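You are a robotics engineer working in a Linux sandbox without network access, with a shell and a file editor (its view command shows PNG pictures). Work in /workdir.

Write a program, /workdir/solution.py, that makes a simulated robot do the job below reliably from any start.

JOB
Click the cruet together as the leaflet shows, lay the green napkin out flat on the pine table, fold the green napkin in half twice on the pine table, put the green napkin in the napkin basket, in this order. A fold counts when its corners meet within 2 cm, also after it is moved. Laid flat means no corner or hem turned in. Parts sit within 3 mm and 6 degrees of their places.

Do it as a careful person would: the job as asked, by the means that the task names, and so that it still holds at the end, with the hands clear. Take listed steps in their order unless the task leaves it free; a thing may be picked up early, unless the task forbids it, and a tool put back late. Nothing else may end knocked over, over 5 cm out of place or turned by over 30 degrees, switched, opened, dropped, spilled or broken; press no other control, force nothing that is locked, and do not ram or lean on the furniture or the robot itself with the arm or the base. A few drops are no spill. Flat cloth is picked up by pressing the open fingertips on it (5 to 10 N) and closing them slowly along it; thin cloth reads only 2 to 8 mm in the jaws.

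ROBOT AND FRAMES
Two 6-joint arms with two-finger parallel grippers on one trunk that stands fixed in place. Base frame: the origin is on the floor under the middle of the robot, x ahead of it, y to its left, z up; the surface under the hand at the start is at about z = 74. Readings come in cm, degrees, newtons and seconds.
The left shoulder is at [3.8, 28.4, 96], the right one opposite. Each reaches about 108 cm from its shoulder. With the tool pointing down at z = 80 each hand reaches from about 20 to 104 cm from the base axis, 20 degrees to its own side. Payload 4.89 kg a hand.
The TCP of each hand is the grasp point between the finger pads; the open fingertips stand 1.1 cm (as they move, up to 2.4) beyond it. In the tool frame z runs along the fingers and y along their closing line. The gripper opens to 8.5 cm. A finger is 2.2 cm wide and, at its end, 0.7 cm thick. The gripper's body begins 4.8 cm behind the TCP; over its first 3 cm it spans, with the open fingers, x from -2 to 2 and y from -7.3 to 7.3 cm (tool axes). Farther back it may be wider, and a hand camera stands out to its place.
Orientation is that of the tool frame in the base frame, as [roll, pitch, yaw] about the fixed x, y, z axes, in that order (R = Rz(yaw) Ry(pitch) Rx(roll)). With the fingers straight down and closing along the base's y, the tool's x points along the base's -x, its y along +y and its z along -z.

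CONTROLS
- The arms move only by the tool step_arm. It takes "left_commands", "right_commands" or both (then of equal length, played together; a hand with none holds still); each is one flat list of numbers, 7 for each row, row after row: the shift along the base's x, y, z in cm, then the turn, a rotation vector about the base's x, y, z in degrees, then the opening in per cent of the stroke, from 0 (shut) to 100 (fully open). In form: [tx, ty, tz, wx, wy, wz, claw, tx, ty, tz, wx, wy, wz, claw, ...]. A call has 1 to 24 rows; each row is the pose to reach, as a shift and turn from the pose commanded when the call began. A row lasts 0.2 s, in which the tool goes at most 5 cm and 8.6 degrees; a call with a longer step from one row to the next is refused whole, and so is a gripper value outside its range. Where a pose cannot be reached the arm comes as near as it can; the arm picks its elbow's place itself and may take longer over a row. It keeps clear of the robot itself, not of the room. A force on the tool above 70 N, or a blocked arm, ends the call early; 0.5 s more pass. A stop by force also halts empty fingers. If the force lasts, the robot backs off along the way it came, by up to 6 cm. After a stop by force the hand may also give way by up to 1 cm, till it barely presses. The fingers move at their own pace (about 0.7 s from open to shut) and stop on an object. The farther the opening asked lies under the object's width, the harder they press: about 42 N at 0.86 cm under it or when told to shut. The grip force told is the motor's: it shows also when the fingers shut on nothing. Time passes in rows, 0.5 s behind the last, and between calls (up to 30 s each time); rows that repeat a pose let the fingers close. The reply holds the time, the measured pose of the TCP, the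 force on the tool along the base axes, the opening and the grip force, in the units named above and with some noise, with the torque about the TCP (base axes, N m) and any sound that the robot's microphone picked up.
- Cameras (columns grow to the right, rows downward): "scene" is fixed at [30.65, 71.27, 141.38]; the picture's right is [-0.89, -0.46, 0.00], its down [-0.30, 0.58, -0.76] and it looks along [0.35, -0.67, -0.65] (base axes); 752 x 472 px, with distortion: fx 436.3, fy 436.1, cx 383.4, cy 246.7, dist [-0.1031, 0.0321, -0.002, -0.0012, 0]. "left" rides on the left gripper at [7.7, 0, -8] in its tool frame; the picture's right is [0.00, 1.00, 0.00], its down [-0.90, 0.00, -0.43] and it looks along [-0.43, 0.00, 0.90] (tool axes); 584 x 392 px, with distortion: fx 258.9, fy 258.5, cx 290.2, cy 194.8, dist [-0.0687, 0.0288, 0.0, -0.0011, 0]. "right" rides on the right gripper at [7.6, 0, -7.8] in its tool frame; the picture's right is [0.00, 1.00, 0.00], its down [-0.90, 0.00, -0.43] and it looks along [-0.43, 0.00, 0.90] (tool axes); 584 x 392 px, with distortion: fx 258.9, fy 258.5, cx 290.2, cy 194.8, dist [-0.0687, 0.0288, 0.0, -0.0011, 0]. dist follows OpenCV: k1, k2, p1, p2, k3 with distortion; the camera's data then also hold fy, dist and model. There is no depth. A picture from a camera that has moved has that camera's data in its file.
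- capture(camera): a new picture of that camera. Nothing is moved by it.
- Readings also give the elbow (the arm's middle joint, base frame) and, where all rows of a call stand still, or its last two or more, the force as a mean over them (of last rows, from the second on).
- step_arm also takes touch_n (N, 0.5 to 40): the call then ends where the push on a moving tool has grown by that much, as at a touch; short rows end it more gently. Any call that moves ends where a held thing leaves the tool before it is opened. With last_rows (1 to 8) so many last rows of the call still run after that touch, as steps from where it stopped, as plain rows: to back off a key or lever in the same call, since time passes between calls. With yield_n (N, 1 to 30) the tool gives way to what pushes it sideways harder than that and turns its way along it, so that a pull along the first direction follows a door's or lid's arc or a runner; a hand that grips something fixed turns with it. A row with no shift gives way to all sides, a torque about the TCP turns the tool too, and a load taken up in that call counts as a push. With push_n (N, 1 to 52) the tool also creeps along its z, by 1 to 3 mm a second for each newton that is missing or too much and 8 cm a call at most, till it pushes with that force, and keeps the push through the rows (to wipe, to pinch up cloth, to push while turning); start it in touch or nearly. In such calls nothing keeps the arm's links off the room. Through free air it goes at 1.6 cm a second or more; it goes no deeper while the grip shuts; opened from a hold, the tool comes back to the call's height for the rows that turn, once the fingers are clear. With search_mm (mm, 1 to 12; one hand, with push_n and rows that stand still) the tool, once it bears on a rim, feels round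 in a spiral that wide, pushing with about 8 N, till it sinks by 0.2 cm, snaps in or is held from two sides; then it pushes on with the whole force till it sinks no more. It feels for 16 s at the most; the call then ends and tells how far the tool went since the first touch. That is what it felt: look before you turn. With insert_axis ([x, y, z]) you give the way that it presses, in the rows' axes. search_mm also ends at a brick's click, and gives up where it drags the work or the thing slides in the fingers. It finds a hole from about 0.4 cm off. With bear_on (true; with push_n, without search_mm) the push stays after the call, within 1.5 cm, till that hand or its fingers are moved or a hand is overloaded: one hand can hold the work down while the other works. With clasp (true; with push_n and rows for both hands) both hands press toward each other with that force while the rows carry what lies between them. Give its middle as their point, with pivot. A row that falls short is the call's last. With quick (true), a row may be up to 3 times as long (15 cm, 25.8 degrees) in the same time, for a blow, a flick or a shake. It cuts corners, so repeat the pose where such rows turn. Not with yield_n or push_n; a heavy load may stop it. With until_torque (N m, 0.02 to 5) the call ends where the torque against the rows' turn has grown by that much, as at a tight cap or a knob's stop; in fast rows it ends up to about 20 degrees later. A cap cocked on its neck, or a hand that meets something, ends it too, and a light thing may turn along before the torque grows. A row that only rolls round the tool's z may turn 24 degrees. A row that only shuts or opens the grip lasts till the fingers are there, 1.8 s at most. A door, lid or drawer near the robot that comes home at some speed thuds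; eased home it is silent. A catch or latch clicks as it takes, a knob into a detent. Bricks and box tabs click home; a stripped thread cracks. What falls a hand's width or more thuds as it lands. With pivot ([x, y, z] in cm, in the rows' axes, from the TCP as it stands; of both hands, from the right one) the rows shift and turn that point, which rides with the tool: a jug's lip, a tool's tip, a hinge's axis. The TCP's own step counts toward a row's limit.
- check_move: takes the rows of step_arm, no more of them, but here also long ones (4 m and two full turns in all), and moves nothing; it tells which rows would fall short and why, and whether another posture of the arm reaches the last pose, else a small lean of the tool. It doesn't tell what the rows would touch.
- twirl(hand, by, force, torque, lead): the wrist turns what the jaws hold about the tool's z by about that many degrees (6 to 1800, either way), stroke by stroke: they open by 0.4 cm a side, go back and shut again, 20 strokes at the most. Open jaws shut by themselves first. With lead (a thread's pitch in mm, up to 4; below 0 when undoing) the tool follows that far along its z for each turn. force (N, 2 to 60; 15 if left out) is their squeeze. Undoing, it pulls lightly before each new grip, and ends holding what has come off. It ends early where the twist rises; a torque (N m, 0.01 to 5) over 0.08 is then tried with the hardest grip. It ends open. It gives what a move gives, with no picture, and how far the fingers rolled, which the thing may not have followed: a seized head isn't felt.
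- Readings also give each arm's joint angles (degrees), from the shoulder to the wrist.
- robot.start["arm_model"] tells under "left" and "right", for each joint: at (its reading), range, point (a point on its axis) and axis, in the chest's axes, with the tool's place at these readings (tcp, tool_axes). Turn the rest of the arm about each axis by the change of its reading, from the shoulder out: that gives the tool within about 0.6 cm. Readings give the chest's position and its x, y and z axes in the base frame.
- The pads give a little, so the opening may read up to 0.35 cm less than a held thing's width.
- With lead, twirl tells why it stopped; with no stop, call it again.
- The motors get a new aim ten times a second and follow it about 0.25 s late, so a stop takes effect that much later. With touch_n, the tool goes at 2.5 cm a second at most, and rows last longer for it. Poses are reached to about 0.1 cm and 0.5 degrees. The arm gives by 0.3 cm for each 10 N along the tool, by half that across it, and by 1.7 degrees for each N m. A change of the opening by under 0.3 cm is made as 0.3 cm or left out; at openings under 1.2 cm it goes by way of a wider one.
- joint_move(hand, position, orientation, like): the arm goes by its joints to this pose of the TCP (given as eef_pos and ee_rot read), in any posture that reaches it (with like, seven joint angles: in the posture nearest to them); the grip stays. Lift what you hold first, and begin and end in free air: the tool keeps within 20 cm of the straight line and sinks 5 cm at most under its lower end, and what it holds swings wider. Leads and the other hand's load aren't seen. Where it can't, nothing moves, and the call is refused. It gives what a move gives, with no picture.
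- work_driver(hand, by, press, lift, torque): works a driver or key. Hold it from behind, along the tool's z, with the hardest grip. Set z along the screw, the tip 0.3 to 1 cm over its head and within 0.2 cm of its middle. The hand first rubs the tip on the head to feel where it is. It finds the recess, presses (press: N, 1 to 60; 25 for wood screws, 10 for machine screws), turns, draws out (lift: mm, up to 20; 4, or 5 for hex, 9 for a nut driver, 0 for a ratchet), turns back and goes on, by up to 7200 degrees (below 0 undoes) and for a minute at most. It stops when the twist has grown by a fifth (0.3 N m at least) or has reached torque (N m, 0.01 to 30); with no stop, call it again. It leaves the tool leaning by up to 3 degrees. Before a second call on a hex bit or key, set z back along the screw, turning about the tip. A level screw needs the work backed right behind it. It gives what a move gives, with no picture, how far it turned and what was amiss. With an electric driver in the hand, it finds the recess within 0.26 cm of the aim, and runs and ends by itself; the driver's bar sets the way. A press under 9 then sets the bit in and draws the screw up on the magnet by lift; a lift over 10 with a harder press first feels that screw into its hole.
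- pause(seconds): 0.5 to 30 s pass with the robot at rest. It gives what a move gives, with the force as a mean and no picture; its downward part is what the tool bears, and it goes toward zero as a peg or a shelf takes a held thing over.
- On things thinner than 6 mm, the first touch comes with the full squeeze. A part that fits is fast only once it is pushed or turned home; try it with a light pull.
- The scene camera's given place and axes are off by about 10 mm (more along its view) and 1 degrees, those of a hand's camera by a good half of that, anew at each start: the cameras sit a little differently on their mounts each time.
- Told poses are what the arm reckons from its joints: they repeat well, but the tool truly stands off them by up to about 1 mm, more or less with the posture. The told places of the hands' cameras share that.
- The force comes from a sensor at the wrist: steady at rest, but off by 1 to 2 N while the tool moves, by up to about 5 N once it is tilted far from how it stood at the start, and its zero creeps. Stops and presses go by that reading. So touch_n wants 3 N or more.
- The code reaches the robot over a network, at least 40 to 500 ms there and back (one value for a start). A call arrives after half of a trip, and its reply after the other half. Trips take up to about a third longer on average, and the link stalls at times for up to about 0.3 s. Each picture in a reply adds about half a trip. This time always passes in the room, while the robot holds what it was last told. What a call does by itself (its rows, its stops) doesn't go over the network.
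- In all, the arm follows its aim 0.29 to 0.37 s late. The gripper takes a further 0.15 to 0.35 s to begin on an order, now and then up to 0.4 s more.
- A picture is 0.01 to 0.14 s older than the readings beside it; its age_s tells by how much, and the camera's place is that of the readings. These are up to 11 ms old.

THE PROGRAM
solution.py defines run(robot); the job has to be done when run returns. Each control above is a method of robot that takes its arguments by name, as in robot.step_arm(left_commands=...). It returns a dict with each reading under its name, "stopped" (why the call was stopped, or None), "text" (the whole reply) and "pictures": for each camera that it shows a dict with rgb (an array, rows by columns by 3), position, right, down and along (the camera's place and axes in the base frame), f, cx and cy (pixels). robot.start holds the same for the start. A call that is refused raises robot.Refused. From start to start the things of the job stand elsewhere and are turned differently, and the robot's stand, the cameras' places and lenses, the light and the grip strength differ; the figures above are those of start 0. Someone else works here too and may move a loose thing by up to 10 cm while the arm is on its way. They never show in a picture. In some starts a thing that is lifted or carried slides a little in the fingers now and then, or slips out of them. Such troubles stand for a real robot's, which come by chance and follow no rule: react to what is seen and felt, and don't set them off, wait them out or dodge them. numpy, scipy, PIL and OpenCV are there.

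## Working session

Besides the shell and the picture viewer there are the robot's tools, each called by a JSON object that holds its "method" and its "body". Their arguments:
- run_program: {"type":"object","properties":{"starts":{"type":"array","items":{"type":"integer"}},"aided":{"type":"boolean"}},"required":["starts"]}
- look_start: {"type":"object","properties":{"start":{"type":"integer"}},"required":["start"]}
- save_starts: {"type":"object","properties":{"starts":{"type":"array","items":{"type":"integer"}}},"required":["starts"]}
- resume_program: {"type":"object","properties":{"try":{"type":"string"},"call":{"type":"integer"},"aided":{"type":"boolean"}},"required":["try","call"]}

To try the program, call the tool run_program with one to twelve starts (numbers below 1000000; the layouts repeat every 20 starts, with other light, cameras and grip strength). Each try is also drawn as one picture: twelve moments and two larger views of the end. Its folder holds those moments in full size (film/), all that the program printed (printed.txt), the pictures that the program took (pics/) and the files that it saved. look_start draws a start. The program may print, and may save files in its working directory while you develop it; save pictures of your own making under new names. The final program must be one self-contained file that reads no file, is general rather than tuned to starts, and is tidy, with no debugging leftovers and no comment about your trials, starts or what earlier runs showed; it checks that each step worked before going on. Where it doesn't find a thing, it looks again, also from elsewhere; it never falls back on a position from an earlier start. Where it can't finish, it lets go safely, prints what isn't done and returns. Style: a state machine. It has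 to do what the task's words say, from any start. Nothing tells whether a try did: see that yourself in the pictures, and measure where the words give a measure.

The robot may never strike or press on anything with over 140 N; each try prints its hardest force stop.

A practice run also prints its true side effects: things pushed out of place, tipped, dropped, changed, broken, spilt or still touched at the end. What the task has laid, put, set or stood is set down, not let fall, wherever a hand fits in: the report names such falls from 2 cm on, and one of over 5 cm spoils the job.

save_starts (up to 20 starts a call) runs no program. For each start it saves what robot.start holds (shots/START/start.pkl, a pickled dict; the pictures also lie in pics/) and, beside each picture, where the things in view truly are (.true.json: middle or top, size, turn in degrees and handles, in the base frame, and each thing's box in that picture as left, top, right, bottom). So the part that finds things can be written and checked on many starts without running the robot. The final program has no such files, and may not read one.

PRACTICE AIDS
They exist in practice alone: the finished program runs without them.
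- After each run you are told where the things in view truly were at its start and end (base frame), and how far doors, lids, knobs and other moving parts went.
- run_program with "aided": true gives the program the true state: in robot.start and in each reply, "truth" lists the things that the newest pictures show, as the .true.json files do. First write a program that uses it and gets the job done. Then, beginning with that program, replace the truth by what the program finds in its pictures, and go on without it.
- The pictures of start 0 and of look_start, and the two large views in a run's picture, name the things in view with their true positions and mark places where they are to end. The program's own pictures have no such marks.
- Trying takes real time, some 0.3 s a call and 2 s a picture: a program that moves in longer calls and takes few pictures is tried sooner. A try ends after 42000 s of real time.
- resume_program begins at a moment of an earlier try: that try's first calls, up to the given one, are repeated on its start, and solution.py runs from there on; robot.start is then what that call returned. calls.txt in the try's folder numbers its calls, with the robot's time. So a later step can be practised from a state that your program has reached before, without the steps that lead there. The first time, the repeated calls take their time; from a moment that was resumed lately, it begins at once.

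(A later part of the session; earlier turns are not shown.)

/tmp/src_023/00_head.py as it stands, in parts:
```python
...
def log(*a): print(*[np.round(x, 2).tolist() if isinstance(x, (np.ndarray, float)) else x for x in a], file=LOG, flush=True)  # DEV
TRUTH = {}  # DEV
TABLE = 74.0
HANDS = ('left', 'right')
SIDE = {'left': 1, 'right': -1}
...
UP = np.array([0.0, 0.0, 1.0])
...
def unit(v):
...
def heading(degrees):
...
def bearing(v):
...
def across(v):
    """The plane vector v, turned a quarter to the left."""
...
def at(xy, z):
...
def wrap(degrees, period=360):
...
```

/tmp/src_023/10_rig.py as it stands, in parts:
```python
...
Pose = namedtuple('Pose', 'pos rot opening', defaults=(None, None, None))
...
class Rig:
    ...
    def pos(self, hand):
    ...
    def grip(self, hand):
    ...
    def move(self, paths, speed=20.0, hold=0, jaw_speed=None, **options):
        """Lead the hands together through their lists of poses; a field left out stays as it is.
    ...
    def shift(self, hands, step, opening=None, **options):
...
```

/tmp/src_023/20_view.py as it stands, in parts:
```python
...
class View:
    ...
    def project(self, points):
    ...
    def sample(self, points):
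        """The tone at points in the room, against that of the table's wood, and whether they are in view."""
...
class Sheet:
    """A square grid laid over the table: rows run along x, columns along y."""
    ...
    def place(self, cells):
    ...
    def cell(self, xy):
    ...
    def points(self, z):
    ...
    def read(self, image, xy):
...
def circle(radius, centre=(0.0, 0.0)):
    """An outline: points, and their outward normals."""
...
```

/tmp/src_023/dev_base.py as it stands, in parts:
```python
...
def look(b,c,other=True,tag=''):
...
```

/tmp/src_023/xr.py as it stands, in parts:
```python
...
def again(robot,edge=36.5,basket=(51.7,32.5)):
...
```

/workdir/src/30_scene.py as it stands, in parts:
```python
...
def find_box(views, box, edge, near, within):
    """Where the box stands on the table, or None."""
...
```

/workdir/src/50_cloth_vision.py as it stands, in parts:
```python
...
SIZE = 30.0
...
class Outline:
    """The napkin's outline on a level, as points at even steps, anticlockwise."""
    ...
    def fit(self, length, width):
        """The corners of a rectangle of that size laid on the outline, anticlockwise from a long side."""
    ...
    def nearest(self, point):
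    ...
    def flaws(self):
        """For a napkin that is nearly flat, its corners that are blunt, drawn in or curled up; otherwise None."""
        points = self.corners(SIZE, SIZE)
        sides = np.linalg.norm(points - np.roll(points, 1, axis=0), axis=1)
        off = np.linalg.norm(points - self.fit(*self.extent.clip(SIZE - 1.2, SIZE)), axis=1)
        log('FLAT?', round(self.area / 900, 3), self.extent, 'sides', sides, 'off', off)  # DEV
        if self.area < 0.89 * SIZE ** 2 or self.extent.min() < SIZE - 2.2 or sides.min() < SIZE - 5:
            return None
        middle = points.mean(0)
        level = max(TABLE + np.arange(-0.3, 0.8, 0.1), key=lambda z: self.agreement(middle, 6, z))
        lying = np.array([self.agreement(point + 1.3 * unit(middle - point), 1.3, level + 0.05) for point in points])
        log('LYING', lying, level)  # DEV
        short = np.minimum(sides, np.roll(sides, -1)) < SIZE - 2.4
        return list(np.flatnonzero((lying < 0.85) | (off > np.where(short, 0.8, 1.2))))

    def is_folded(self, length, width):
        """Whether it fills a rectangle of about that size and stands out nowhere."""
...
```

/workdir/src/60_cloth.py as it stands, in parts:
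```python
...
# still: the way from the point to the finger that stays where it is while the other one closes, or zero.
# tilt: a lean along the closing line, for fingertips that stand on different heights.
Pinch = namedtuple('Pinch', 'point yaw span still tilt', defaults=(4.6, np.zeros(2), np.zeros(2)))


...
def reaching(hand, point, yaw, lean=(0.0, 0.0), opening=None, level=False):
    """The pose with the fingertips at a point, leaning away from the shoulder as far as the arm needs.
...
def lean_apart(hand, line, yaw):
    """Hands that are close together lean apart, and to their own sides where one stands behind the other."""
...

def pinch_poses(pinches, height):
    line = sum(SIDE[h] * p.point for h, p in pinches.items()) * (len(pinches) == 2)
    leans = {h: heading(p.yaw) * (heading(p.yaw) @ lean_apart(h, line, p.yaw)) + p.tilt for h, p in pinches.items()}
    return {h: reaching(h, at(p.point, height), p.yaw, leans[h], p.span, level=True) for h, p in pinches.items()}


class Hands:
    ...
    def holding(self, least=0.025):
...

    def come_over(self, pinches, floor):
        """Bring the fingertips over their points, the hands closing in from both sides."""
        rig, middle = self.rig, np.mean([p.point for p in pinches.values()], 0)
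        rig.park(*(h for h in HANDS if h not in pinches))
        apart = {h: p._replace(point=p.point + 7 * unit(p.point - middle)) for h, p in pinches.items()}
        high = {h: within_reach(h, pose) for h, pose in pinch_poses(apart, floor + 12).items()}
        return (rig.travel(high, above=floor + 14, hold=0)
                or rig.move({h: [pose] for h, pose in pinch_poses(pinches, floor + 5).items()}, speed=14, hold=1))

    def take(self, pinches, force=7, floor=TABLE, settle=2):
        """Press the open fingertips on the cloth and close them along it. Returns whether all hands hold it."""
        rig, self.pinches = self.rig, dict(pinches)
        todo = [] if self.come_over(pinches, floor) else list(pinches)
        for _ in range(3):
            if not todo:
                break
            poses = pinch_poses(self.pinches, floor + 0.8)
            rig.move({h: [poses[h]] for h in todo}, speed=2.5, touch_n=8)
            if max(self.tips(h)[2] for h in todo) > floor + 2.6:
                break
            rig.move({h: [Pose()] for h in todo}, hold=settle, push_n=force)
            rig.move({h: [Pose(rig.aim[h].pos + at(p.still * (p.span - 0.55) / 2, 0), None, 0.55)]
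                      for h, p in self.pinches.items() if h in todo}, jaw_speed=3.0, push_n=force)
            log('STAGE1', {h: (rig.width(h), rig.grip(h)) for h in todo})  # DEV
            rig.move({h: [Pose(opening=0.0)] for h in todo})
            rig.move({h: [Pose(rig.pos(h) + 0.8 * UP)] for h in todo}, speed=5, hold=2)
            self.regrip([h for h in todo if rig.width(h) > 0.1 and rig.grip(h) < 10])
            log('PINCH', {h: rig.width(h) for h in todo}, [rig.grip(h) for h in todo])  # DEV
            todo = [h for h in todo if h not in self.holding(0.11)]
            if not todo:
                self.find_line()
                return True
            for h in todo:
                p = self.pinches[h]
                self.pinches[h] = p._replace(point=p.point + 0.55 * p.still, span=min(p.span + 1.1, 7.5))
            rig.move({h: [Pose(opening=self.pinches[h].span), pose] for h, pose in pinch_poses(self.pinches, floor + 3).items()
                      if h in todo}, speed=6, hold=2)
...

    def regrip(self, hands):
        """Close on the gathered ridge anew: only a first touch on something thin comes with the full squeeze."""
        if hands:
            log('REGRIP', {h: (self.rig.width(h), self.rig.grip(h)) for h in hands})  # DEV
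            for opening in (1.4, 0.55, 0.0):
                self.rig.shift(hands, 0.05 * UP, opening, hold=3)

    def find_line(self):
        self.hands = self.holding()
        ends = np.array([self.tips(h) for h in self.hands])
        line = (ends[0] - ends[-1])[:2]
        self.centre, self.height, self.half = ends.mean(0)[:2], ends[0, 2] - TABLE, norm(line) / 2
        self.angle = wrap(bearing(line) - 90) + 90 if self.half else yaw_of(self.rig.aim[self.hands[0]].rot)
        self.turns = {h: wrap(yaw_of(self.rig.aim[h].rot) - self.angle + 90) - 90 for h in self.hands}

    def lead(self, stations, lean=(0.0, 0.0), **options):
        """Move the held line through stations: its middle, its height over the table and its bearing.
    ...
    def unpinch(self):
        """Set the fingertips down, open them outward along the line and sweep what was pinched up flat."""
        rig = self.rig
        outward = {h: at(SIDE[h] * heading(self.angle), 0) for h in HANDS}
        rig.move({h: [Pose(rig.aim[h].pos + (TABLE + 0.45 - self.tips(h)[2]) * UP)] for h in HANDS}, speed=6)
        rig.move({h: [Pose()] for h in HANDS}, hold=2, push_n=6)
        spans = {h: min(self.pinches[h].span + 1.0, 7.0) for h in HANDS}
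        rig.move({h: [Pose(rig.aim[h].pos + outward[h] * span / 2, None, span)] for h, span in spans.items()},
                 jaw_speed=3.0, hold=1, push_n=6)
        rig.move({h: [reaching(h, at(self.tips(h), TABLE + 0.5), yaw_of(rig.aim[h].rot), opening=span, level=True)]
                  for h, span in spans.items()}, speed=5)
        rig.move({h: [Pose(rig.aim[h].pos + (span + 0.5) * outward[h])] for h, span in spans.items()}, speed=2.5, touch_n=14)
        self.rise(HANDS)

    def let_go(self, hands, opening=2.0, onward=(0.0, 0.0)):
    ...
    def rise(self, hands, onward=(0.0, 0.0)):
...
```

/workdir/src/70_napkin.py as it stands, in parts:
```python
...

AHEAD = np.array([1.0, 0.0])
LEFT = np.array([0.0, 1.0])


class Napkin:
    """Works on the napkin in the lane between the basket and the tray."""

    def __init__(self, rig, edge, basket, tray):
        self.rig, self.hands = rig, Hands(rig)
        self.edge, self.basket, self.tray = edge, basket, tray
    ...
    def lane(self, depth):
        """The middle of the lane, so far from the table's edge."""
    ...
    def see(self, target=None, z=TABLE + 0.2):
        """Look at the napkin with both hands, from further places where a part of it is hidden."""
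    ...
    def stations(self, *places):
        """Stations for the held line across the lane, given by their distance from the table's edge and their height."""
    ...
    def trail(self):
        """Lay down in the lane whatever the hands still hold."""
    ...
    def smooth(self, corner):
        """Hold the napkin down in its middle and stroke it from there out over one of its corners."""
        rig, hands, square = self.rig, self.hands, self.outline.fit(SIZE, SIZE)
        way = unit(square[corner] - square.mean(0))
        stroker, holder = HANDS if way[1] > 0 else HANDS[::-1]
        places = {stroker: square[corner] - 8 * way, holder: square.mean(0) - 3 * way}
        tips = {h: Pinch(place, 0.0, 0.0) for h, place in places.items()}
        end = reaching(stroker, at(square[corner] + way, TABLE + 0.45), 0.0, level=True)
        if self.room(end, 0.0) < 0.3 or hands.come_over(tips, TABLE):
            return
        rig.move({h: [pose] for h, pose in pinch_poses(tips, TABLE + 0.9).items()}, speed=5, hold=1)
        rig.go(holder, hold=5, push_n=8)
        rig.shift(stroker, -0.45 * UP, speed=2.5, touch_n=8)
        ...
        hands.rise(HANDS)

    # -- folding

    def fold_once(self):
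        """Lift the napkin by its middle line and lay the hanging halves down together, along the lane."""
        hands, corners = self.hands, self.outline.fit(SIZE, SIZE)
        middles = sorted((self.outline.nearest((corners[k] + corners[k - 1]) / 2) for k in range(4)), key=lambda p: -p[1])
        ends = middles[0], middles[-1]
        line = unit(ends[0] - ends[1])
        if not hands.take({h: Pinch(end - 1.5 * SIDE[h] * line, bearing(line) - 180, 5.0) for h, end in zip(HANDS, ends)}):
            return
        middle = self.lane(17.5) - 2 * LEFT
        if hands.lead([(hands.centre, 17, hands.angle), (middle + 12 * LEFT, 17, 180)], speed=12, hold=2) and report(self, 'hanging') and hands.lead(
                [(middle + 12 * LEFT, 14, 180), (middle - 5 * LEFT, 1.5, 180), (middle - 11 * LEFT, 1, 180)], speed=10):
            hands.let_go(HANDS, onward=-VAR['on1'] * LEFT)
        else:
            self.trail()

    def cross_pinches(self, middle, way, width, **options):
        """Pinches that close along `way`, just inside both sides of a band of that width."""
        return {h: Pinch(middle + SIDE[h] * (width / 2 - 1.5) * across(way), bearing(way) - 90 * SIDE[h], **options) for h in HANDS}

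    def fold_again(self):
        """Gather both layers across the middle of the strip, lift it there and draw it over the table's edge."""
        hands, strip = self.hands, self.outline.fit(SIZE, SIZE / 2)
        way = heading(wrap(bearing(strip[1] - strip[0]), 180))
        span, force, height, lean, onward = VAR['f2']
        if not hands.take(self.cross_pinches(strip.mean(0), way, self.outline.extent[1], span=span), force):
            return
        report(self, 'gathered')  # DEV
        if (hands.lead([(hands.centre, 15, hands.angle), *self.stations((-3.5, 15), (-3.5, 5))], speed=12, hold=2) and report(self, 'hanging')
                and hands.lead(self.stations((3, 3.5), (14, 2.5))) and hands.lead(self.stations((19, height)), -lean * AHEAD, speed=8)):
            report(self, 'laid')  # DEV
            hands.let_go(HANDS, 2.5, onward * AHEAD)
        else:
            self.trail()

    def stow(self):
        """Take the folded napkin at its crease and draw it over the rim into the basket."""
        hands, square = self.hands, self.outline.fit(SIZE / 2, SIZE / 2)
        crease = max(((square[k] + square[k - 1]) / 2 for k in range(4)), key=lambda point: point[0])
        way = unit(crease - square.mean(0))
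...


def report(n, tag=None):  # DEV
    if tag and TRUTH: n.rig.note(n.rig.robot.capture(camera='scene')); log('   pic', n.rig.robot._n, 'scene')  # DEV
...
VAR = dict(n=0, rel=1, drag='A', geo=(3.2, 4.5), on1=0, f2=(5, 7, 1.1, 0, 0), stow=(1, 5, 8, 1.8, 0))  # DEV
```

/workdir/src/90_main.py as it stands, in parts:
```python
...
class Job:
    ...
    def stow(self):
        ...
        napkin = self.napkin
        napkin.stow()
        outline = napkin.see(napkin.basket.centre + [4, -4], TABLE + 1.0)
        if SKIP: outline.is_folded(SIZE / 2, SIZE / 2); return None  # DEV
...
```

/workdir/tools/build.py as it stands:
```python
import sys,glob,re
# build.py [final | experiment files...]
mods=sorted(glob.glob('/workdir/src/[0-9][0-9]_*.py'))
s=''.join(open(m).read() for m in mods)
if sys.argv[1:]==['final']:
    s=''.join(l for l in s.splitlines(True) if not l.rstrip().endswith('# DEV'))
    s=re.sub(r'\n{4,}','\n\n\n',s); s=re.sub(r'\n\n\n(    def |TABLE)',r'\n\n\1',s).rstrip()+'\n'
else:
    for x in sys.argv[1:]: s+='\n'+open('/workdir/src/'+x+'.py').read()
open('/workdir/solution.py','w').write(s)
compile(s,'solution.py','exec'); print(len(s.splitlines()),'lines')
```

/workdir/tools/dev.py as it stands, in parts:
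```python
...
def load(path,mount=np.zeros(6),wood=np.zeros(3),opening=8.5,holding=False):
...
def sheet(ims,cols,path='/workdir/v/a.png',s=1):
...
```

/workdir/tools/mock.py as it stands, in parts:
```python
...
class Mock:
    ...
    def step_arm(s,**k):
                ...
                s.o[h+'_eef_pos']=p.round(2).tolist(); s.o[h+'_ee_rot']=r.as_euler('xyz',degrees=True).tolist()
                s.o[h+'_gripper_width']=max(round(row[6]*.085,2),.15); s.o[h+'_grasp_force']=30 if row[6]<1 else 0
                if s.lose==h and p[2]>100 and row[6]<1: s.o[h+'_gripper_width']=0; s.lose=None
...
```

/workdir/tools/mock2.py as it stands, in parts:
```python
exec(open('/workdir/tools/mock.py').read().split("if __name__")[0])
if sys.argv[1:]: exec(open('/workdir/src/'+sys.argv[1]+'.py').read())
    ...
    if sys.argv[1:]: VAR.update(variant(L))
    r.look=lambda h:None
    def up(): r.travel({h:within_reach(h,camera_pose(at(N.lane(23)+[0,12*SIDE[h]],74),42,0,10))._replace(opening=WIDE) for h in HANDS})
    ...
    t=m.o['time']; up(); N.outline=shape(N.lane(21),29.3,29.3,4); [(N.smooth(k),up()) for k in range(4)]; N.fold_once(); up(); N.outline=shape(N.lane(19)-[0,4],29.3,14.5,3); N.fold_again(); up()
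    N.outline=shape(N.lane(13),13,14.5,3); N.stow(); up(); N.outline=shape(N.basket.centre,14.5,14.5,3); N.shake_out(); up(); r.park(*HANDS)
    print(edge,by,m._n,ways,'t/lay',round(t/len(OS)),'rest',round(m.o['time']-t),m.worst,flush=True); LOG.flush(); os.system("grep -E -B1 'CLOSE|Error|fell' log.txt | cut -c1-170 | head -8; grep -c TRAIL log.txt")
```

```bash
cd /workdir && python3 - <<'EOF'
import re
p='src/60_cloth.py'; s=open(p).read()
s=s.replace('''# tilt: a lean along the closing line, for fingertips that stand on different heights.
Pinch = namedtuple('Pinch', 'point yaw span still tilt', defaults=(4.6, np.zeros(2), np.zeros(2)))
''','''Pinch = namedtuple('Pinch', 'point yaw span still', defaults=(4.6, np.zeros(2)))
''')
s=s.replace('''def pinch_poses(pinches, height):
    line = sum(SIDE[h] * p.point for h, p in pinches.items()) * (len(pinches) == 2)
    leans = {h: heading(p.yaw) * (heading(p.yaw) @ lean_apart(h, line, p.yaw)) + p.tilt for h, p in pinches.items()}
    return {h: reaching(h, at(p.point, height), p.yaw, leans[h], p.span, level=True) for h, p in pinches.items()}
''','''def pinch_poses(pinches, height, span=None, shift=0.0, tilt=0.0):
    """The poses with the fingertips at that height; tilt is a lean along the closing line."""
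    line = sum(SIDE[h] * p.point for h, p in pinches.items()) * (len(pinches) == 2)
    leans = {h: heading(p.yaw) * (heading(p.yaw) @ lean_apart(h, line, p.yaw)) + tilt for h, p in pinches.items()}
    return {h: reaching(h, at(p.point + shift, height), p.yaw, leans[h], p.span if span is None else span, level=True)
            for h, p in pinches.items()}


def through(*stages):
    """Paths for the hands from stages that give a pose for each."""
    return {h: [stage[h] for stage in stages] for h in stages[0]}
''')
s=s.replace('''    def come_over(self, pinches, floor):''','''    def come_over(self, pinches, floor=TABLE, height=5):''')
s=s.replace('''                or rig.move({h: [pose] for h, pose in pinch_poses(pinches, floor + 5).items()}, speed=14, hold=1))''',
'''                or rig.move(through(pinch_poses(pinches, floor + height)), speed=14, hold=1))''')
s=s.replace("def take(self, pinches, force=7, floor=TABLE, settle=2):","def take(self, pinches, force=7, floor=TABLE):").replace("hold=settle, push_n","hold=2, push_n")
s=s.replace('''            rig.move({h: [Pose(opening=0.0)] for h in todo})
            rig.move({h: [Pose(rig.pos(h) + 0.8 * UP)] for h in todo}, speed=5, hold=2)
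            self.regrip([h for h in todo if rig.width(h) > 0.1 and rig.grip(h) < 10])
            log('PINCH', {h: rig.width(h) for h in todo}, [rig.grip(h) for h in todo])  # DEV
''','''            self.clamp(todo, 0.8)
''')
old=s[s.index("    def regrip(self, hands):"):s.index("    def find_line(self):")]
s=s.replace(old,'''    def clamp(self, hands, lift):
        """Shut the nearly closed fingers and ease off the table. Where the grip stays weak, close anew:
        only a first touch on something thin comes with the full squeeze."""
        rig = self.rig
        rig.move({h: [Pose(opening=0.0)] for h in hands})
        rig.move({h: [Pose(rig.pos(h) + lift * UP)] for h in hands}, speed=5, hold=2)
        weak = [h for h in hands if rig.width(h) > 0.1 and rig.grip(h) < 7]
        for opening in (1.4, 0.55, 0.0) if weak else ():
            rig.shift(weak, 0.05 * UP, opening, hold=3)
        log('PINCH', {h: rig.width(h) for h in hands}, [rig.grip(h) for h in hands], 'REGRIP' * len(weak))  # DEV

    def holds(self, thickness):
        """Whether both hands hold the cloth, the left one that much of it."""
        if len(self.holding(0.11)) < 2 or self.rig.width('left') < thickness:
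            return False
        self.find_line()
        return True

    def gather(self, pinches, thickness):
        """Push all layers up into one ridge between the fingertips and grip it; or else spread them out again.
        The last of the stroke is made off the table, where it would roll up a second pleat."""
        rig, still = self.rig, {h: [Pose()] for h in HANDS}
        rig.move(through(pinch_poses(pinches, TABLE + 3)), speed=12)
        rig.move(through(pinch_poses(pinches, TABLE + 0.6)), speed=5, hold=1)
        rig.move(still, hold=6, push_n=10)
        rig.move({h: [Pose(opening=2.2)] for h in HANDS}, jaw_speed=2.5, push_n=10)
        rig.move(through(pinch_poses(pinches, TABLE + 0.55, 2.2)), hold=1)
        rig.move(through(pinch_poses(pinches, TABLE + 0.5, 0.55)), jaw_speed=3.0, hold=1)
        self.clamp(HANDS, 0.5)
        if self.holds(thickness):
            return True
        rig.move(through(pinch_poses(pinches, TABLE + 0.5, 1.6)), speed=5, hold=2)
        rig.move(still, hold=4, push_n=8)
        rig.move({h: [Pose(opening=p.span + 0.5)] for h, p in pinches.items()}, jaw_speed=3.0, hold=1, push_n=8)
        self.rise(HANDS)
        return False

    def scoop(self, pinches, way, height, thickness):
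        """Grip a crease that stands up and leans over toward `way`: one finger slips under it, and the other one
        skims the layers behind it at that height."""
        def stage(level, span):
            return pinch_poses(pinches, TABLE + level - 0.044 * span, span, 0.1 * min(span - 0.55, 4) * way, -5 * way)

        self.rig.move(through(stage(4, 5.5), stage(height, 5.5)), speed=8, hold=1)
        self.rig.move(through(*(stage(height, span) for span in (4, 2.5, 0.55))), jaw_speed=3.0, hold=1)
        self.clamp(HANDS, 0.5)
        if self.holds(thickness):
            return True
        self.let_go(HANDS, 4.5)
        return False

''')
open(p,'w').write(s)

p='src/70_napkin.py'; s=open(p).read()
old=s[s.index("    # -- folding"):s.index("def report(n")]
s=s.replace(old,'''    # -- folding

    def sight(self, pinches, way, length, z, place):
        """Hover over the pinches and set each one, by its own camera, at its place between the napkin's ends
        along `way`: place(near, far). None if the napkin is not of that length there."""
        if self.hands.come_over(pinches, height=9):
            return None
        middle, along, better = np.mean([p.point for p in pinches.values()], 0), np.arange(-20, 20, 0.05), {}
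        for h, p in pinches.items():
            outline = Outline([self.rig.look(h)], p.point, self.edge, z)
            starts = p.point + np.arange(0.5, 3.6, 0.25)[:, None] * unit(middle - p.point)
            covered = outline.sheet.read(outline.mask, starts[:, None] + along[:, None] * way) > 0.5
            near, far = np.median(along[covered.argmax(1)]), np.median(along[::-1][covered[:, ::-1].argmax(1)])
            log('SIGHT', h, near, far, far - near, place(near, far), p.point + place(near, far) * way - self.lane(0))  # DEV
            if abs(far - near - length) > 2.5 or abs(place(near, far)) > 2:
                return None
            better[h] = p._replace(point=p.point + place(near, far) * way)
        return better

    def fold_once(self):
        """Lift the napkin by its middle line and lay the hanging halves down together, the crease to the right."""
        hands, corners = self.hands, self.outline.fit(SIZE, SIZE)
        middles = sorted((self.outline.nearest((corners[k] + corners[k - 1]) / 2) for k in range(4)), key=lambda p: -p[1])
        ends = middles[0], middles[-1]
        line = unit(ends[0] - ends[1])
        pinches = {h: Pinch(end - 1.5 * SIDE[h] * line, bearing(line) - 180, 6.0) for h, end in zip(HANDS, ends)}
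        pinches = self.sight(pinches, across(line), SIZE - 1, TABLE + 0.2, halfway)
        if not (pinches and hands.gather(pinches, 0.11)):
            return
        report(self, 'gathered')  # DEV
        middle = self.lane(17.5) - 2 * LEFT
        if (hands.lead([(hands.centre, 17, hands.angle), (middle + 12 * LEFT, 17, 180)], speed=12, hold=2)
                and hands.lead([(middle + aside * LEFT, height, 180) for aside, height in ((12, 14), (-5, 1.8), (-11, 1.1))], speed=10)):
            report(self, 'laid')  # DEV
            hands.let_go(HANDS, onward=-2 * LEFT)
        else:
            self.trail()

    def cross_pinches(self, middle, way, width):
        """Pinches that close along `way`, just inside the open side and the creased side of the folded napkin."""
        return {h: Pinch(middle + SIDE[h] * (width / 2 - inside) * across(way), bearing(way) - 90 * SIDE[h], 6.0)
                for h, inside in zip(HANDS, (1.5, 0.8))}

    def fold_again(self):
        """Gather both layers across the middle of the strip, lift it there and draw it over the table's edge."""
        hands, strip = self.hands, self.outline.fit(SIZE, SIZE / 2)
        way = heading(wrap(bearing(strip[1] - strip[0]), 180))
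        pinches = self.sight(self.cross_pinches(strip.mean(0), way, self.outline.extent[1]), way, SIZE - 1, TABLE + 0.3, halfway)
        if not (pinches and hands.gather(pinches, 0.25)):
            return
        report(self, 'gathered')  # DEV
        if (hands.lead([(hands.centre, 14, hands.angle), *self.stations((-3.5, 14), (-3.5, 5))], speed=14, hold=1)
                and hands.lead(self.stations((3, 3.5), (13, 2.0), (18, 1.15)), speed=10)):
            report(self, 'laid')  # DEV
            hands.let_go(HANDS, 4.5)
        else:
            self.trail()

    def stow(self, height):
        """Take the folded napkin by its crease, at that height, and draw it over the rim into the basket."""
        hands, square = self.hands, self.outline.fit(SIZE / 2, SIZE / 2)
        way = heading(wrap(bearing(square[1] - square[0]), 90))
        length, width = self.outline.extent[::1 if abs(unit(square[1] - square[0]) @ way) > 0.7 else -1]
        pinches = self.cross_pinches(square.mean(0) + (CREASE_FOOT - length / 2) * way, way, width)
        pinches = self.sight(pinches, way, SIZE / 2 - 0.5, TABLE + 0.4, lambda near, far: near + CREASE_FOOT)
        if not (pinches and hands.scoop(pinches, way, height, 0.25)):
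            return
        report(self, 'gathered')  # DEV
        lift = [(hands.centre - way, 7, hands.angle), (hands.centre - 5 * way, 20, hands.angle)]
        if not hands.lead(lift + self.basket_stations((-7, 22)), speed=14, hold=1):
            return self.trail()
        views = [self.rig.look(h) for h in HANDS]
        self.basket = find_box(views, self.basket, self.edge, self.basket.centre, 12) or self.basket
        if (hands.lead(self.basket_stations((-13, 20), (-13, 14.5)), speed=14, hold=1)
                and hands.lead(self.basket_stations((-9, 10), (-4, 6.5), (2, 4.5), (5, 1.8)), speed=8)):
            report(self, 'laid')  # DEV
            hands.let_go(HANDS, 2.0, 2 * heading(hands.angle - 90))
        else:
            self.trail()

    def basket_stations(self, *places):
        """Stations for the held line across the basket, given by their distance beyond its middle and their height."""
        yaw = wrap(self.basket.yaw, 90)
        return [(self.basket.centre + depth * heading(yaw), height, yaw + 90) for depth, height in places]


''')
s=s.replace('''LEFT = np.array([0.0, 1.0])

''','''LEFT = np.array([0.0, 1.0])
CREASE_FOOT = 12.2  # from the folded napkin's corners to where its second crease rises off the table


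def halfway(near, far):
    return (near + far) / 2

''').replace("AHEAD = np.array([1.0, 0.0])\n","")
s=s.replace("rig.move({h: [pose] for h, pose in pinch_poses(tips, TABLE + 0.9).items()}, speed=5, hold=1)","rig.move(through(pinch_poses(tips, TABLE + 0.9)), speed=5, hold=1)").replace("hands.come_over(tips, TABLE)","hands.come_over(tips)")
s=re.sub(r"VAR = dict.*# DEV\n","VAR = dict(shots=('gathered',))  # DEV\n",s)
open(p,'w').write(s)

p='src/90_main.py'; s=open(p).read()
s=s.replace("        napkin.stow()\n","        napkin.stow(0.95 - 0.2 * ((self.tries['putting the napkin in the basket'] - 1) % 3))\n")
open(p,'w').write(s)
p='src/50_cloth_vision.py'; s=open(p).read()
s=s.replace("lying < 0.85","lying < 0.75")
open(p,'w').write(s)
EOF
cat > src/x25.py <<'EOF'
def trial(job):
    n=job.napkin; VAR.update(shots=('gathered','laid'))
    n.see(); log('STATE fold_again'); n.fold_again(); n.see(z=TABLE+.5).is_folded(15,15)
    if n.outline.area>330: return
    log('STATE stow'); n.stow(.95); n.see(n.basket.centre+[4,-4],TABLE+1).is_folded(15,15)
EOF
python3 - <<'EOF'
p='/workdir/tools/mock2.py'; s=open(p).read()
s=s.replace("r.look=lambda h:None","r.look=lambda h:None; N.sight=lambda p,*a:(N.hands.come_over(p,height=9),p)[1]; find_box=lambda *a:None").replace("N.stow();","N.stow(.95);")
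open(p,'w').write(s)
p='/workdir/tools/mock.py'; s=open(p).read()
s=s.replace("round(row[6]*.085,2),.15)","round(row[6]*.085,2),.3)")
open(p,'w').write(s)
EOF
time python3 tools/mock2.py; ls -la --time-style=full-iso runs/013_start0 runs/012_start3 runs/014_start0 | grep -E 'solution|calls'
```

```text
51.5 17.5 252 -++++++++ t/lay 42 rest 194 {}
3
31.5 22.5 252 -++++++++ t/lay 42 rest 194 {}
3
46.5 32 252 -++++++++ t/lay 42 rest 194 {}
3
51.5 27.5 252 -++++++++ t/lay 42 rest 194 {(237, 'right'): (0.2, [74.0, 22.0, 79.0])}
3
36.5 16.3 252 -++++++++ t/lay 42 rest 193 {}
3
36.5 32.5 252 -++++++++ t/lay 42 rest 194 {}
3
36.5 27 252 -++++++++ t/lay 42 rest 193 {}
3
-rw-r--r--   1 agent agent     965 1970-01-01 00:00:00.000000000 +0000 calls.txt
-rw-r--r--   1 agent agent   12275 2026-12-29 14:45:51.038683470 +0000 solution.py
-rw-r--r--   1 agent agent    4022 1970-01-01 00:00:00.000000000 +0000 calls.txt
-rw-r--r--   1 agent agent   46197 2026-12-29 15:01:53.852335043 +0000 solution.py
-rw-r--r--   1 agent agent    1262 1970-01-01 00:00:00.000000000 +0000 calls.txt
-rw-r--r--   1 agent agent   53739 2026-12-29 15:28:13.836507496 +0000 solution.py
real	0m20.173s
user	0m19.565s
sys	0m0.642s
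```

```bash
cd /workdir && python3 tools/build.py xs x25
```

```text
1762 lines
```

{"method": "resume_program", "body": {"try": "024_start3", "call": 178, "aided": true}}

```text
start 3: the program ran to its end; ended at 396 s after 22 calls; force stops 0; side effects: none; picture: runs/030_start3/film.png
truly, at the start (base frame, cm): cruet stand middle [53.6, -14.8, 75.5], turned 118.0 degrees; cruet salt pot middle [53.5, -38.4, 76.9], turned -83.0 degrees; cruet pepper pot middle [52.7, -31.6, 76.9], turned -83.0 degrees; pick holder middle [60.9, -37.4, 77.1], turned -83.0 degrees; cruet handle middle [60.1, -30.7, 80.4], turned -83.0 degrees; white cruet top middle [45.2, -32.5, 75.1], turned -83.0 degrees; black cruet top middle [46.0, -39.3, 75.1], turned -83.0 degrees; green napkin middle [52.0, 8.2, 75.6], its own corners [[62.2, 11.2, 75.0], [58.3, 0.2, 74.1], [56.8, 0.4, 77.2], [37.0, 13.9, 74.1]], 38% lying open; pine table top [77.5, -20.5, 74.0], turned -90.0 degrees; linen basket top [51.7, 32.5, 74.5], turned -90.0 degrees; cruet tray middle [53.1, -35.0, 75.7], turned -83.0 degrees; napkin basket middle [51.7, 32.5, 76.0], turned -90.0 degrees
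truly, at the end (base frame, cm): cruet stand middle [55.1, -53.6, 75.5], turned 114.0 degrees; cruet salt pot middle [53.5, -38.4, 76.9], turned -83.0 degrees; cruet pepper pot middle [52.7, -31.6, 76.9], turned -83.0 degrees; pick holder middle [60.9, -37.4, 77.1], turned -83.0 degrees; cruet handle middle [60.1, -30.7, 80.4], turned -83.0 degrees; white cruet top middle [45.2, -32.5, 75.1], turned -83.0 degrees; black cruet top middle [46.0, -39.3, 75.1], turned -83.0 degrees; green napkin middle [53.2, -7.3, 74.2], its own corners [[66.5, 1.0, 74.1], [38.5, -1.4, 74.1], [39.3, -1.2, 74.1], [66.1, 1.1, 74.1]], 50% lying open; pine table top [77.5, -20.5, 74.0], turned -90.0 degrees; linen basket top [51.7, 32.5, 74.5], turned -90.0 degrees; napkin basket middle [51.7, 32.5, 76.0], turned -90.0 degrees; cruet tray middle [53.1, -35.0, 75.7], turned -83.0 degrees
```

```bash
cd /workdir; grep -v '^   pic' runs/030*/log.txt | cut -c1-230; ls runs/030*/pics/*.png | xargs -n1 basename | tr '\n' ' '
```

```text
#2 t=348.9 l [56.19, 11.37, 108.25] F[0.2, -0.6, 0.2] w8.53 g0.1 r [56.22, -12.56, 108.22] F[0.1, -0.4, 1.3] w8.53 g0.1   
box 21.6 [51.35, 32.2] 0.0 0.91
box 14.0 [53.15, -35.0] 7.0 1.02
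NAP seen [[32.5, -0.8, 0.1], [3.0, -0.5, 0.2], [3.1, -0.3, 0.3], [32.1, -0.2, 0.1]] top 1.5 open 0.51 d [0.2, 0.7, 29.0, 29.1, 29.4, 29.5] lane [36.5, -0.6]
STATE fold_again
#5 t=354.2 l [53.82, 4.47, 87.83] F[0.2, 0.0, 0.1] w6.03 g0.1 r [53.88, -21.63, 87.89] F[-0.3, -0.1, 1.2] w6.0 g0.0   
#6 t=355.8 l [53.78, -2.4, 84.91] F[0.2, 0.3, -0.1] w6.03 g0.0 r [53.84, -14.75, 84.94] F[-0.8, -0.1, 0.9] w6.0 g0.1   
SIGHT left -14.7 14.8 29.5 0.05 [17.36, -1.88]
SIGHT right -14.65 14.8 29.45 0.08 [17.45, -14.03]
#9 t=358.1 l [53.86, -2.4, 78.91] F[0.5, -0.3, 0.3] w6.03 g0.0 r [53.98, -14.71, 78.89] F[-0.4, -0.5, 0.8] w6.0 g0.1   
#10 t=359.8 l [53.84, -2.38, 76.5] F[-0.1, -0.1, 0.4] w6.03 g0.0 r [53.95, -14.72, 76.49] F[-0.6, 0.3, 0.5] w6.0 g0.1   
#11 t=362.0 l [53.89, -2.4, 76.08] F[-1.6, 1.1, 9.5] w6.12 g2.2 r [53.97, -14.71, 76.1] F[-2.4, -1.4, 8.7] w6.09 g2.2 push_n  
#12 t=365.3 l [53.91, -2.46, 76.6] F[-0.8, -1.2, 9.1] w2.2 g1.9 r [54.03, -14.67, 76.61] F[0.3, -0.5, 10.6] w2.2 g2.0 push_n  
#13 t=366.5 l [53.83, -2.28, 76.76] F[0.4, 0.2, 0.0] w2.15 g0.4 r [53.86, -14.81, 76.74] F[-0.9, 0.4, 0.9] w2.12 g0.1  stopped in row 2 (right hand): the held thing left the tool; the commanded  
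#14 t=378.1 l [53.82, -2.38, 76.98] F[0.2, 0.2, 0.6] w0.61 g1.4 r [53.91, -14.77, 76.9] F[-1.0, 0.1, -0.3] w0.49 g0.7   
#15 t=379.7 l [53.92, -2.44, 77.26] F[1.4, -0.9, 5.3] w0.29 g29.9 r [53.93, -14.81, 76.99] F[-1.0, 0.3, 0.6] w0.2 g29.8   
#16 t=381.2 l [53.93, -2.45, 77.69] F[0.6, 0.1, 0.2] w0.2 g29.8 r [53.91, -14.81, 77.52] F[-1.0, -0.1, 0.4] w0.2 g29.9   
PINCH {'left': 0.2, 'right': 0.2} [29.8, 29.9] 
#17 t=382.6 l [53.91, -2.37, 76.92] F[0.3, 0.0, 0.3] w1.59 g0.1 r [53.95, -14.78, 76.97] F[-0.2, 0.3, 0.6] w1.59 g0.1   
#18 t=384.4 l [53.93, -2.38, 76.65] F[-0.8, 0.2, 7.3] w1.59 g0.0 r [54.01, -14.69, 76.59] F[-2.0, -1.7, 7.5] w1.59 g0.0 push_n  
#19 t=390.1 l [53.89, -2.45, 75.96] F[-0.5, 0.9, 7.4] w6.55 g1.6 r [53.99, -14.7, 75.91] F[-1.6, -1.2, 8.5] w6.64 g1.7 push_n  
#20 t=391.9 l [53.86, -2.37, 83.83] F[0.3, -0.2, 0.0] w6.47 g0.0 r [53.95, -14.7, 83.87] F[-1.0, -0.2, 0.3] w6.55 g0.1   
#21 t=395.8 l [56.19, 11.4, 108.21] F[0.0, -0.5, -0.2] w8.47 g0.1 r [56.18, -12.59, 108.18] F[0.1, -1.0, 0.7] w8.53 g0.0   
box 21.6 [51.4, 32.2] 0.0 0.92
box 14.0 [53.0, -35.0] 7.0 1.02
NAP seen [[30.0, 1.6, 0.1], [2.0, -0.8, 0.1], [2.8, -0.6, 0.1], [29.6, 1.7, 0.1]] top 1.5 open 0.5 d [0.4, 0.8, 26.9, 27.3, 27.7, 28.1] lane [36.5, -0.6]
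FOLDED? [28.33, 14.02] [29.03, 14.9] 0.94
219_left.png 220_right.png 223_left.png 224_right.png 240_left.png 241_right.png 
```

```bash
cd /workdir && cat > tools/t_s.py <<'EOF'
exec(open('/workdir/tools/dev.py').read())
run='030_start3'; m,w=pickle.load(open(f'runs/{run}/cal.pkl','rb'))
c=np.array([[32.5, -0.8, 0.1], [3.0, -0.5, 0.2], [3.1, -0.3, 0.3], [32.1, -0.2, 0.1]])+[36.5,-.6,74]
ims=[]
for n,h in (('223','left'),('224','right')):
    v=load(f'runs/{run}/pics/{n}_{h}.png',m[h],w[h],6.0)
    im=cv2.resize(v.rgb,None,fx=2,fy=2,interpolation=cv2.INTER_CUBIC)
    for p in v.project(c): cv2.circle(im,tuple(np.round((p+.5)*2-.5).astype(int).tolist()),2,(255,0,0),-1)
    for p in v.project([[54.18,y,74.3] for y in np.arange(-16,0,1.)]): cv2.circle(im,tuple(np.round((p+.5)*2-.5).astype(int).tolist()),1,(0,0,255),-1)
    ims.append(im[200:640])
sheet(ims,1)
EOF
python3 tools/t_s.py
```

```text
(no output)
```

View /workdir/v/a.png

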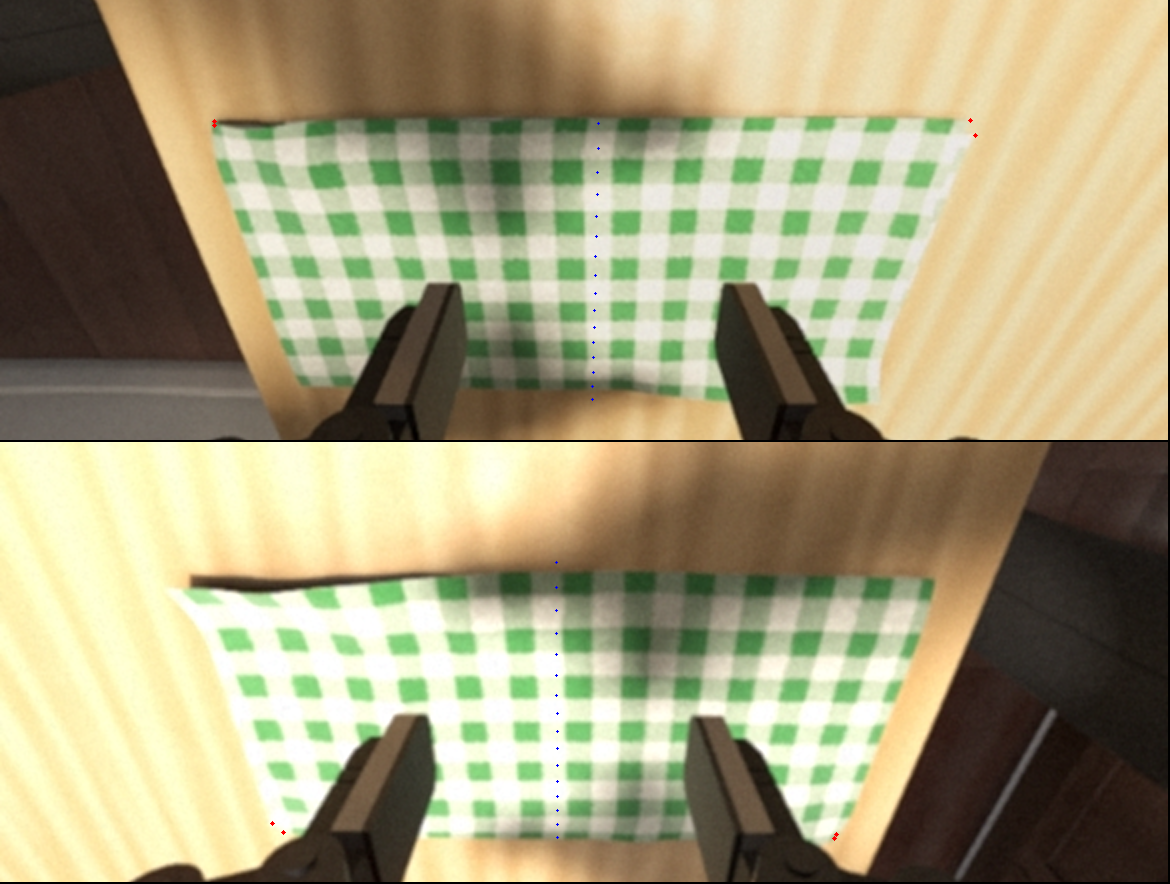

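```bash
cd /workdir && cat >> tools/t_s.py <<'EOF'
ims=[]
for n,h in (('223','left'),('224','right')):
    v=load(f'runs/{run}/pics/{n}_{h}.png',m[h],w[h],6.0)
    O=Outline([v],[54,-8],36.5,74.3)
    sh=Sheet([54,-8],17,.03); t,seen=v.sample(sh.points(74.3)); im=np.ascontiguousarray(np.clip(np.exp(t+np.log([200,160,105]))-6,0,255).astype(np.uint8))
    for p in sh.cell(O.points): cv2.circle(im,(int(p[1]),int(p[0])),1,(0,0,255),-1)
    for p in sh.cell(c[:,:2]): cv2.circle(im,(int(p[1]),int(p[0])),3,(255,0,0),-1)
    ims+= [im[20:150,280:860],im[980:1110,280:860]]
sheet(ims,2)
EOF
python3 tools/t_s.py
```

```text
(no output)
```

View /workdir/v/a.png

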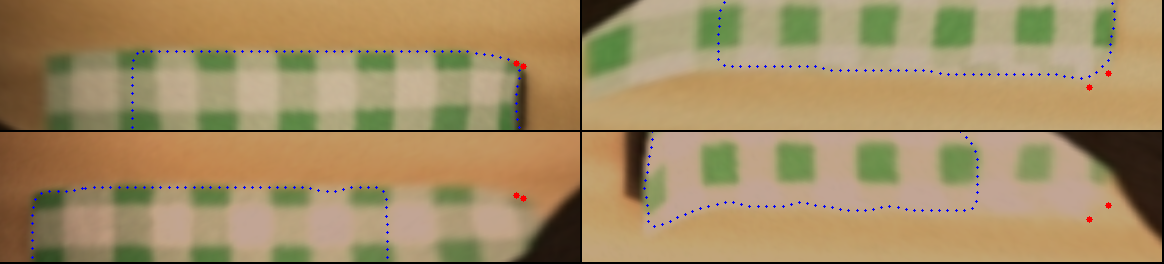

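```bash
cd /workdir && sed -i 's/hands.gather(pinches, 0.25)/hands.gather(pinches, 0.11)/; s/hands.scoop(pinches, way, height, 0.25)/hands.scoop(pinches, way, height, 0.11)/' src/70_napkin.py && python3 tools/build.py xs x25
```

```text
1762 lines
```

{"method": "resume_program", "body": {"try": "024_start3", "call": 178, "aided": true}}

```text
start 3: the program ran to its end; ended at 410 s after 34 calls; force stops 0; side effects: none; picture: runs/031_start3/film.png
truly, at the start (base frame, cm): cruet stand middle [53.6, -14.8, 75.5], turned 118.0 degrees; cruet salt pot middle [53.5, -38.4, 76.9], turned -83.0 degrees; cruet pepper pot middle [52.7, -31.6, 76.9], turned -83.0 degrees; pick holder middle [60.9, -37.4, 77.1], turned -83.0 degrees; cruet handle middle [60.1, -30.7, 80.4], turned -83.0 degrees; white cruet top middle [45.2, -32.5, 75.1], turned -83.0 degrees; black cruet top middle [46.0, -39.3, 75.1], turned -83.0 degrees; green napkin middle [52.0, 8.2, 75.6], its own corners [[62.2, 11.2, 75.0], [58.3, 0.2, 74.1], [56.8, 0.4, 77.2], [37.0, 13.9, 74.1]], 38% lying open; pine table top [77.5, -20.5, 74.0], turned -90.0 degrees; linen basket top [51.7, 32.5, 74.5], turned -90.0 degrees; cruet tray middle [53.1, -35.0, 75.7], turned -83.0 degrees; napkin basket middle [51.7, 32.5, 76.0], turned -90.0 degrees
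truly, at the end (base frame, cm): cruet stand middle [55.1, -53.6, 75.5], turned 114.0 degrees; cruet pepper pot middle [52.7, -31.6, 76.9], turned -83.0 degrees; pick holder middle [60.9, -37.4, 77.1], turned -83.0 degrees; cruet handle middle [60.1, -30.7, 80.4], turned -83.0 degrees; white cruet top middle [45.2, -32.5, 75.1], turned -83.0 degrees; black cruet top middle [46.0, -39.3, 75.1], turned -83.0 degrees; green napkin middle [47.8, -1.1, 74.5], its own corners [[37.0, -1.4, 74.1], [37.3, 1.0, 74.1], [42.8, 7.7, 74.1], [43.8, 7.7, 74.1]], 31% lying open; pine table top [77.5, -20.5, 74.0], turned -90.0 degrees; linen basket top [51.7, 32.5, 74.5], turned -90.0 degrees; napkin basket middle [51.7, 32.5, 76.0], turned -90.0 degrees
```

```bash
cd /workdir; grep -v '^   pic' runs/031*/log.txt | cut -c1-230 | tail -n +12; ls runs/031*/pics/*.png | xargs -n1 basename | tr '\n' ' '
```

```text
#11 t=361.9 l [53.87, -2.43, 76.08] F[-1.4, 1.2, 9.7] w6.12 g2.6 r [54.02, -14.72, 76.06] F[-2.2, -1.5, 10.2] w6.12 g2.5 push_n  
#12 t=364.9 l [53.92, -2.46, 76.61] F[-1.5, -0.9, 11.2] w2.23 g3.5 r [54.0, -14.65, 76.61] F[-0.9, -0.7, 9.9] w2.15 g1.7 push_n  
#13 t=366.1 l [53.8, -2.31, 76.71] F[0.2, -0.3, 0.6] w2.15 g0.6 r [53.84, -14.86, 76.71] F[-0.4, -0.1, 0.7] w2.12 g0.1  stopped in row 2 (right hand): the held thing left the tool; the commanded  
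#14 t=377.4 l [53.82, -2.41, 76.92] F[0.0, -0.2, -0.1] w0.61 g0.4 r [53.94, -14.76, 76.93] F[-1.2, -0.1, 0.2] w0.64 g0.0   
#15 t=378.8 l [53.82, -2.41, 76.92] F[-0.2, -0.1, -0.2] w0.2 g29.7 r [53.94, -14.76, 76.92] F[-0.7, -0.2, -0.1] w0.23 g28.3   
#16 t=380.3 l [53.8, -2.42, 77.46] F[0.1, 0.0, -0.2] w0.2 g29.6 r [53.93, -14.75, 77.46] F[-0.6, -0.6, -0.7] w0.23 g28.0   
PINCH {'left': 0.2, 'right': 0.23} [29.6, 28.0] 
NAP gathered [[31.2, -0.9, 0.1], [4.6, -0.1, 0.2], [4.9, 0.0, 0.2], [28.4, -0.1, 0.2]] top 3.1 open 0.46 d [0.3, 2.9, 23.5, 23.8, 26.3, 26.6] lane [36.5, -0.6]
#20 t=385.8 l [33.03, 5.6, 81.48] F[0.2, -0.1, 0.4] w0.2 g29.7 r [33.02, -6.79, 81.49] F[-0.1, -0.5, 0.4] w0.23 g27.8   
#21 t=389.2 l [54.57, 5.61, 77.64] F[0.1, -0.1, 0.3] w0.2 g29.4 r [54.52, -6.74, 77.68] F[-1.3, -0.1, 1.6] w0.23 g28.9   
NAP laid [[0.6, -1.0, 0.1], [0.9, 1.4, 0.1], [6.4, 8.2, 0.1], [7.3, 8.3, 0.1]] top 3.2 open 0.29 d [0.9, 2.4, 8.7, 9.4, 10.9, 11.5] lane [36.5, -0.6]
#25 t=392.1 l [54.53, 5.6, 77.6] F[0.4, 0.3, 0.1] w4.47 g0.0 r [54.54, -6.73, 77.57] F[-0.8, -0.6, 0.5] w4.55 g0.1   
#26 t=394.0 l [54.52, 5.63, 85.63] F[0.1, -0.2, -0.7] w4.47 g0.0 r [54.57, -6.76, 85.65] F[-1.1, -0.4, 0.3] w4.55 g0.1   
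#27 t=397.8 l [56.22, 11.47, 108.28] F[-0.2, -0.4, -0.2] w8.47 g0.0 r [56.19, -12.62, 108.24] F[-0.5, -0.1, 0.5] w8.53 g0.1   
box 21.6 [51.4, 32.2] 0.0 0.92
box 14.0 [53.1, -35.0] 7.0 1.03
NAP seen [[0.5, -0.8, 0.1], [0.8, 1.6, 0.1], [6.3, 8.3, 0.1], [7.3, 8.3, 0.1]] top 2.9 open 0.31 d [1.0, 2.4, 8.7, 9.3, 10.8, 11.4] lane [36.5, -0.6]
FOLDED? [16.61, 15.4] [19.44, 17.5] 0.74
STATE stow
#30 t=403.0 l [50.45, 12.5, 87.9] F[0.0, -0.1, 0.5] w6.09 g0.0 r [52.26, -14.49, 87.9] F[-0.6, -0.3, 0.9] w6.03 g0.1   
#31 t=404.6 l [50.9, 5.57, 84.88] F[0.1, -0.2, 0.3] w6.09 g0.0 r [51.76, -7.6, 84.9] F[-0.2, -0.5, 0.6] w6.03 g0.1   
SIGHT left -9.6 5.55 15.15 2.6 [16.99, 6.31]
#33 t=409.0 l [52.07, 40.25, 108.24] F[0.4, -0.5, -0.3] w8.53 g0.2 r [52.04, 16.14, 108.23] F[-0.8, -1.0, 0.8] w8.53 g0.1   
box 21.6 [51.25, 32.65] 0.0 1.0
box 14.0 [58.95, -34.3] 2.0 0.57
NAP seen [[0.5, -1.3, 0.1], [0.8, 1.1, 0.1], [6.3, 7.8, 0.1], [7.3, 7.8, 0.1]] top 2.9 open 0.31 d [1.0, 2.4, 8.7, 9.3, 10.8, 11.4] lane [36.5, -0.15]
FOLDED? [16.21, 15.11] [19.03, 17.75] 0.74
219_left.png 220_right.png 223_left.png 224_right.png 234_scene.png 235_left.png 236_right.png 239_scene.png 240_left.png 241_right.png 245_left.png 246_right.png 249_left.png 251_left.png 252_right.png 
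```

```bash
cd /workdir && sed -i 's/hands.gather(pinches, 0.11)):\n        report/XX/' src/70_napkin.py && python3 - <<'EOF'
p='/workdir/src/60_cloth.py'; s=open(p).read()
s=s.replace('''        rig.move({h: [Pose(opening=2.2)] for h in HANDS}, jaw_speed=2.5, push_n=10)
        rig.move(through(pinch_poses(pinches, TABLE + 0.55, 2.2)), hold=1)
''','''        narrow = pinches['left'].span - 3.9
        rig.move({h: [Pose(opening=narrow)] for h in HANDS}, jaw_speed=2.5, push_n=10)
        if TRUTH: rig.look('left'); log('PRESSED', np.array(TRUTH['green napkin']['own_corners'])[:, :2] - rig.before)  # DEV
        rig.move(through(pinch_poses(pinches, TABLE + 0.5, narrow)), hold=1)
''').replace('''        rig, still = self.rig, {h: [Pose()] for h in HANDS}
''','''        rig, still = self.rig, {h: [Pose()] for h in HANDS}
        if TRUTH: rig.before = np.array(TRUTH['green napkin']['own_corners'])[:, :2]  # DEV
''').replace('''        self.clamp(HANDS, 0.5)
        if self.holds(thickness):
            return True
        rig.move(through''','''        self.clamp(HANDS, 0.5)
        if TRUTH: [rig.look(h) for h in HANDS]; log('CLAMPED', np.array(TRUTH['green napkin']['own_corners'])[:, :2] - rig.before)  # DEV
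        if self.holds(thickness):
            return True
        rig.move(through''')
open(p,'w').write(s)
EOF
cat > src/x26.py <<'EOF'
def trial(job):
    n=job.napkin; r=n.rig; hands=n.hands; r.look('left')
    P={h:Pinch(np.array([x+OFF,y]),-90.*SIDE[h],SPAN) for h,x,y in (('left',53.86,-2.4),('right',53.95,-14.7))}
    hands.come_over(P,height=5); r.look('left')
    if hands.gather(P,.1): hands.lead([(hands.centre,14,hands.angle)],speed=14,hold=2); report(n,'hanging')
EOF
cat > tools/g.sh <<'EOF'
cd /workdir; d=$(ls -d runs/0* | tail -1); echo $d; grep -E 'PRESSED|CLAMPED|PINCH|NAP|SIGHT|FOLDED|Error|stopped|push_n' $d/log.txt | cut -c1-200
EOF
echo "SPAN,OFF=7.0,0.0" > src/xv.py; python3 tools/build.py xs xv x26
```

```text
1768 lines
```

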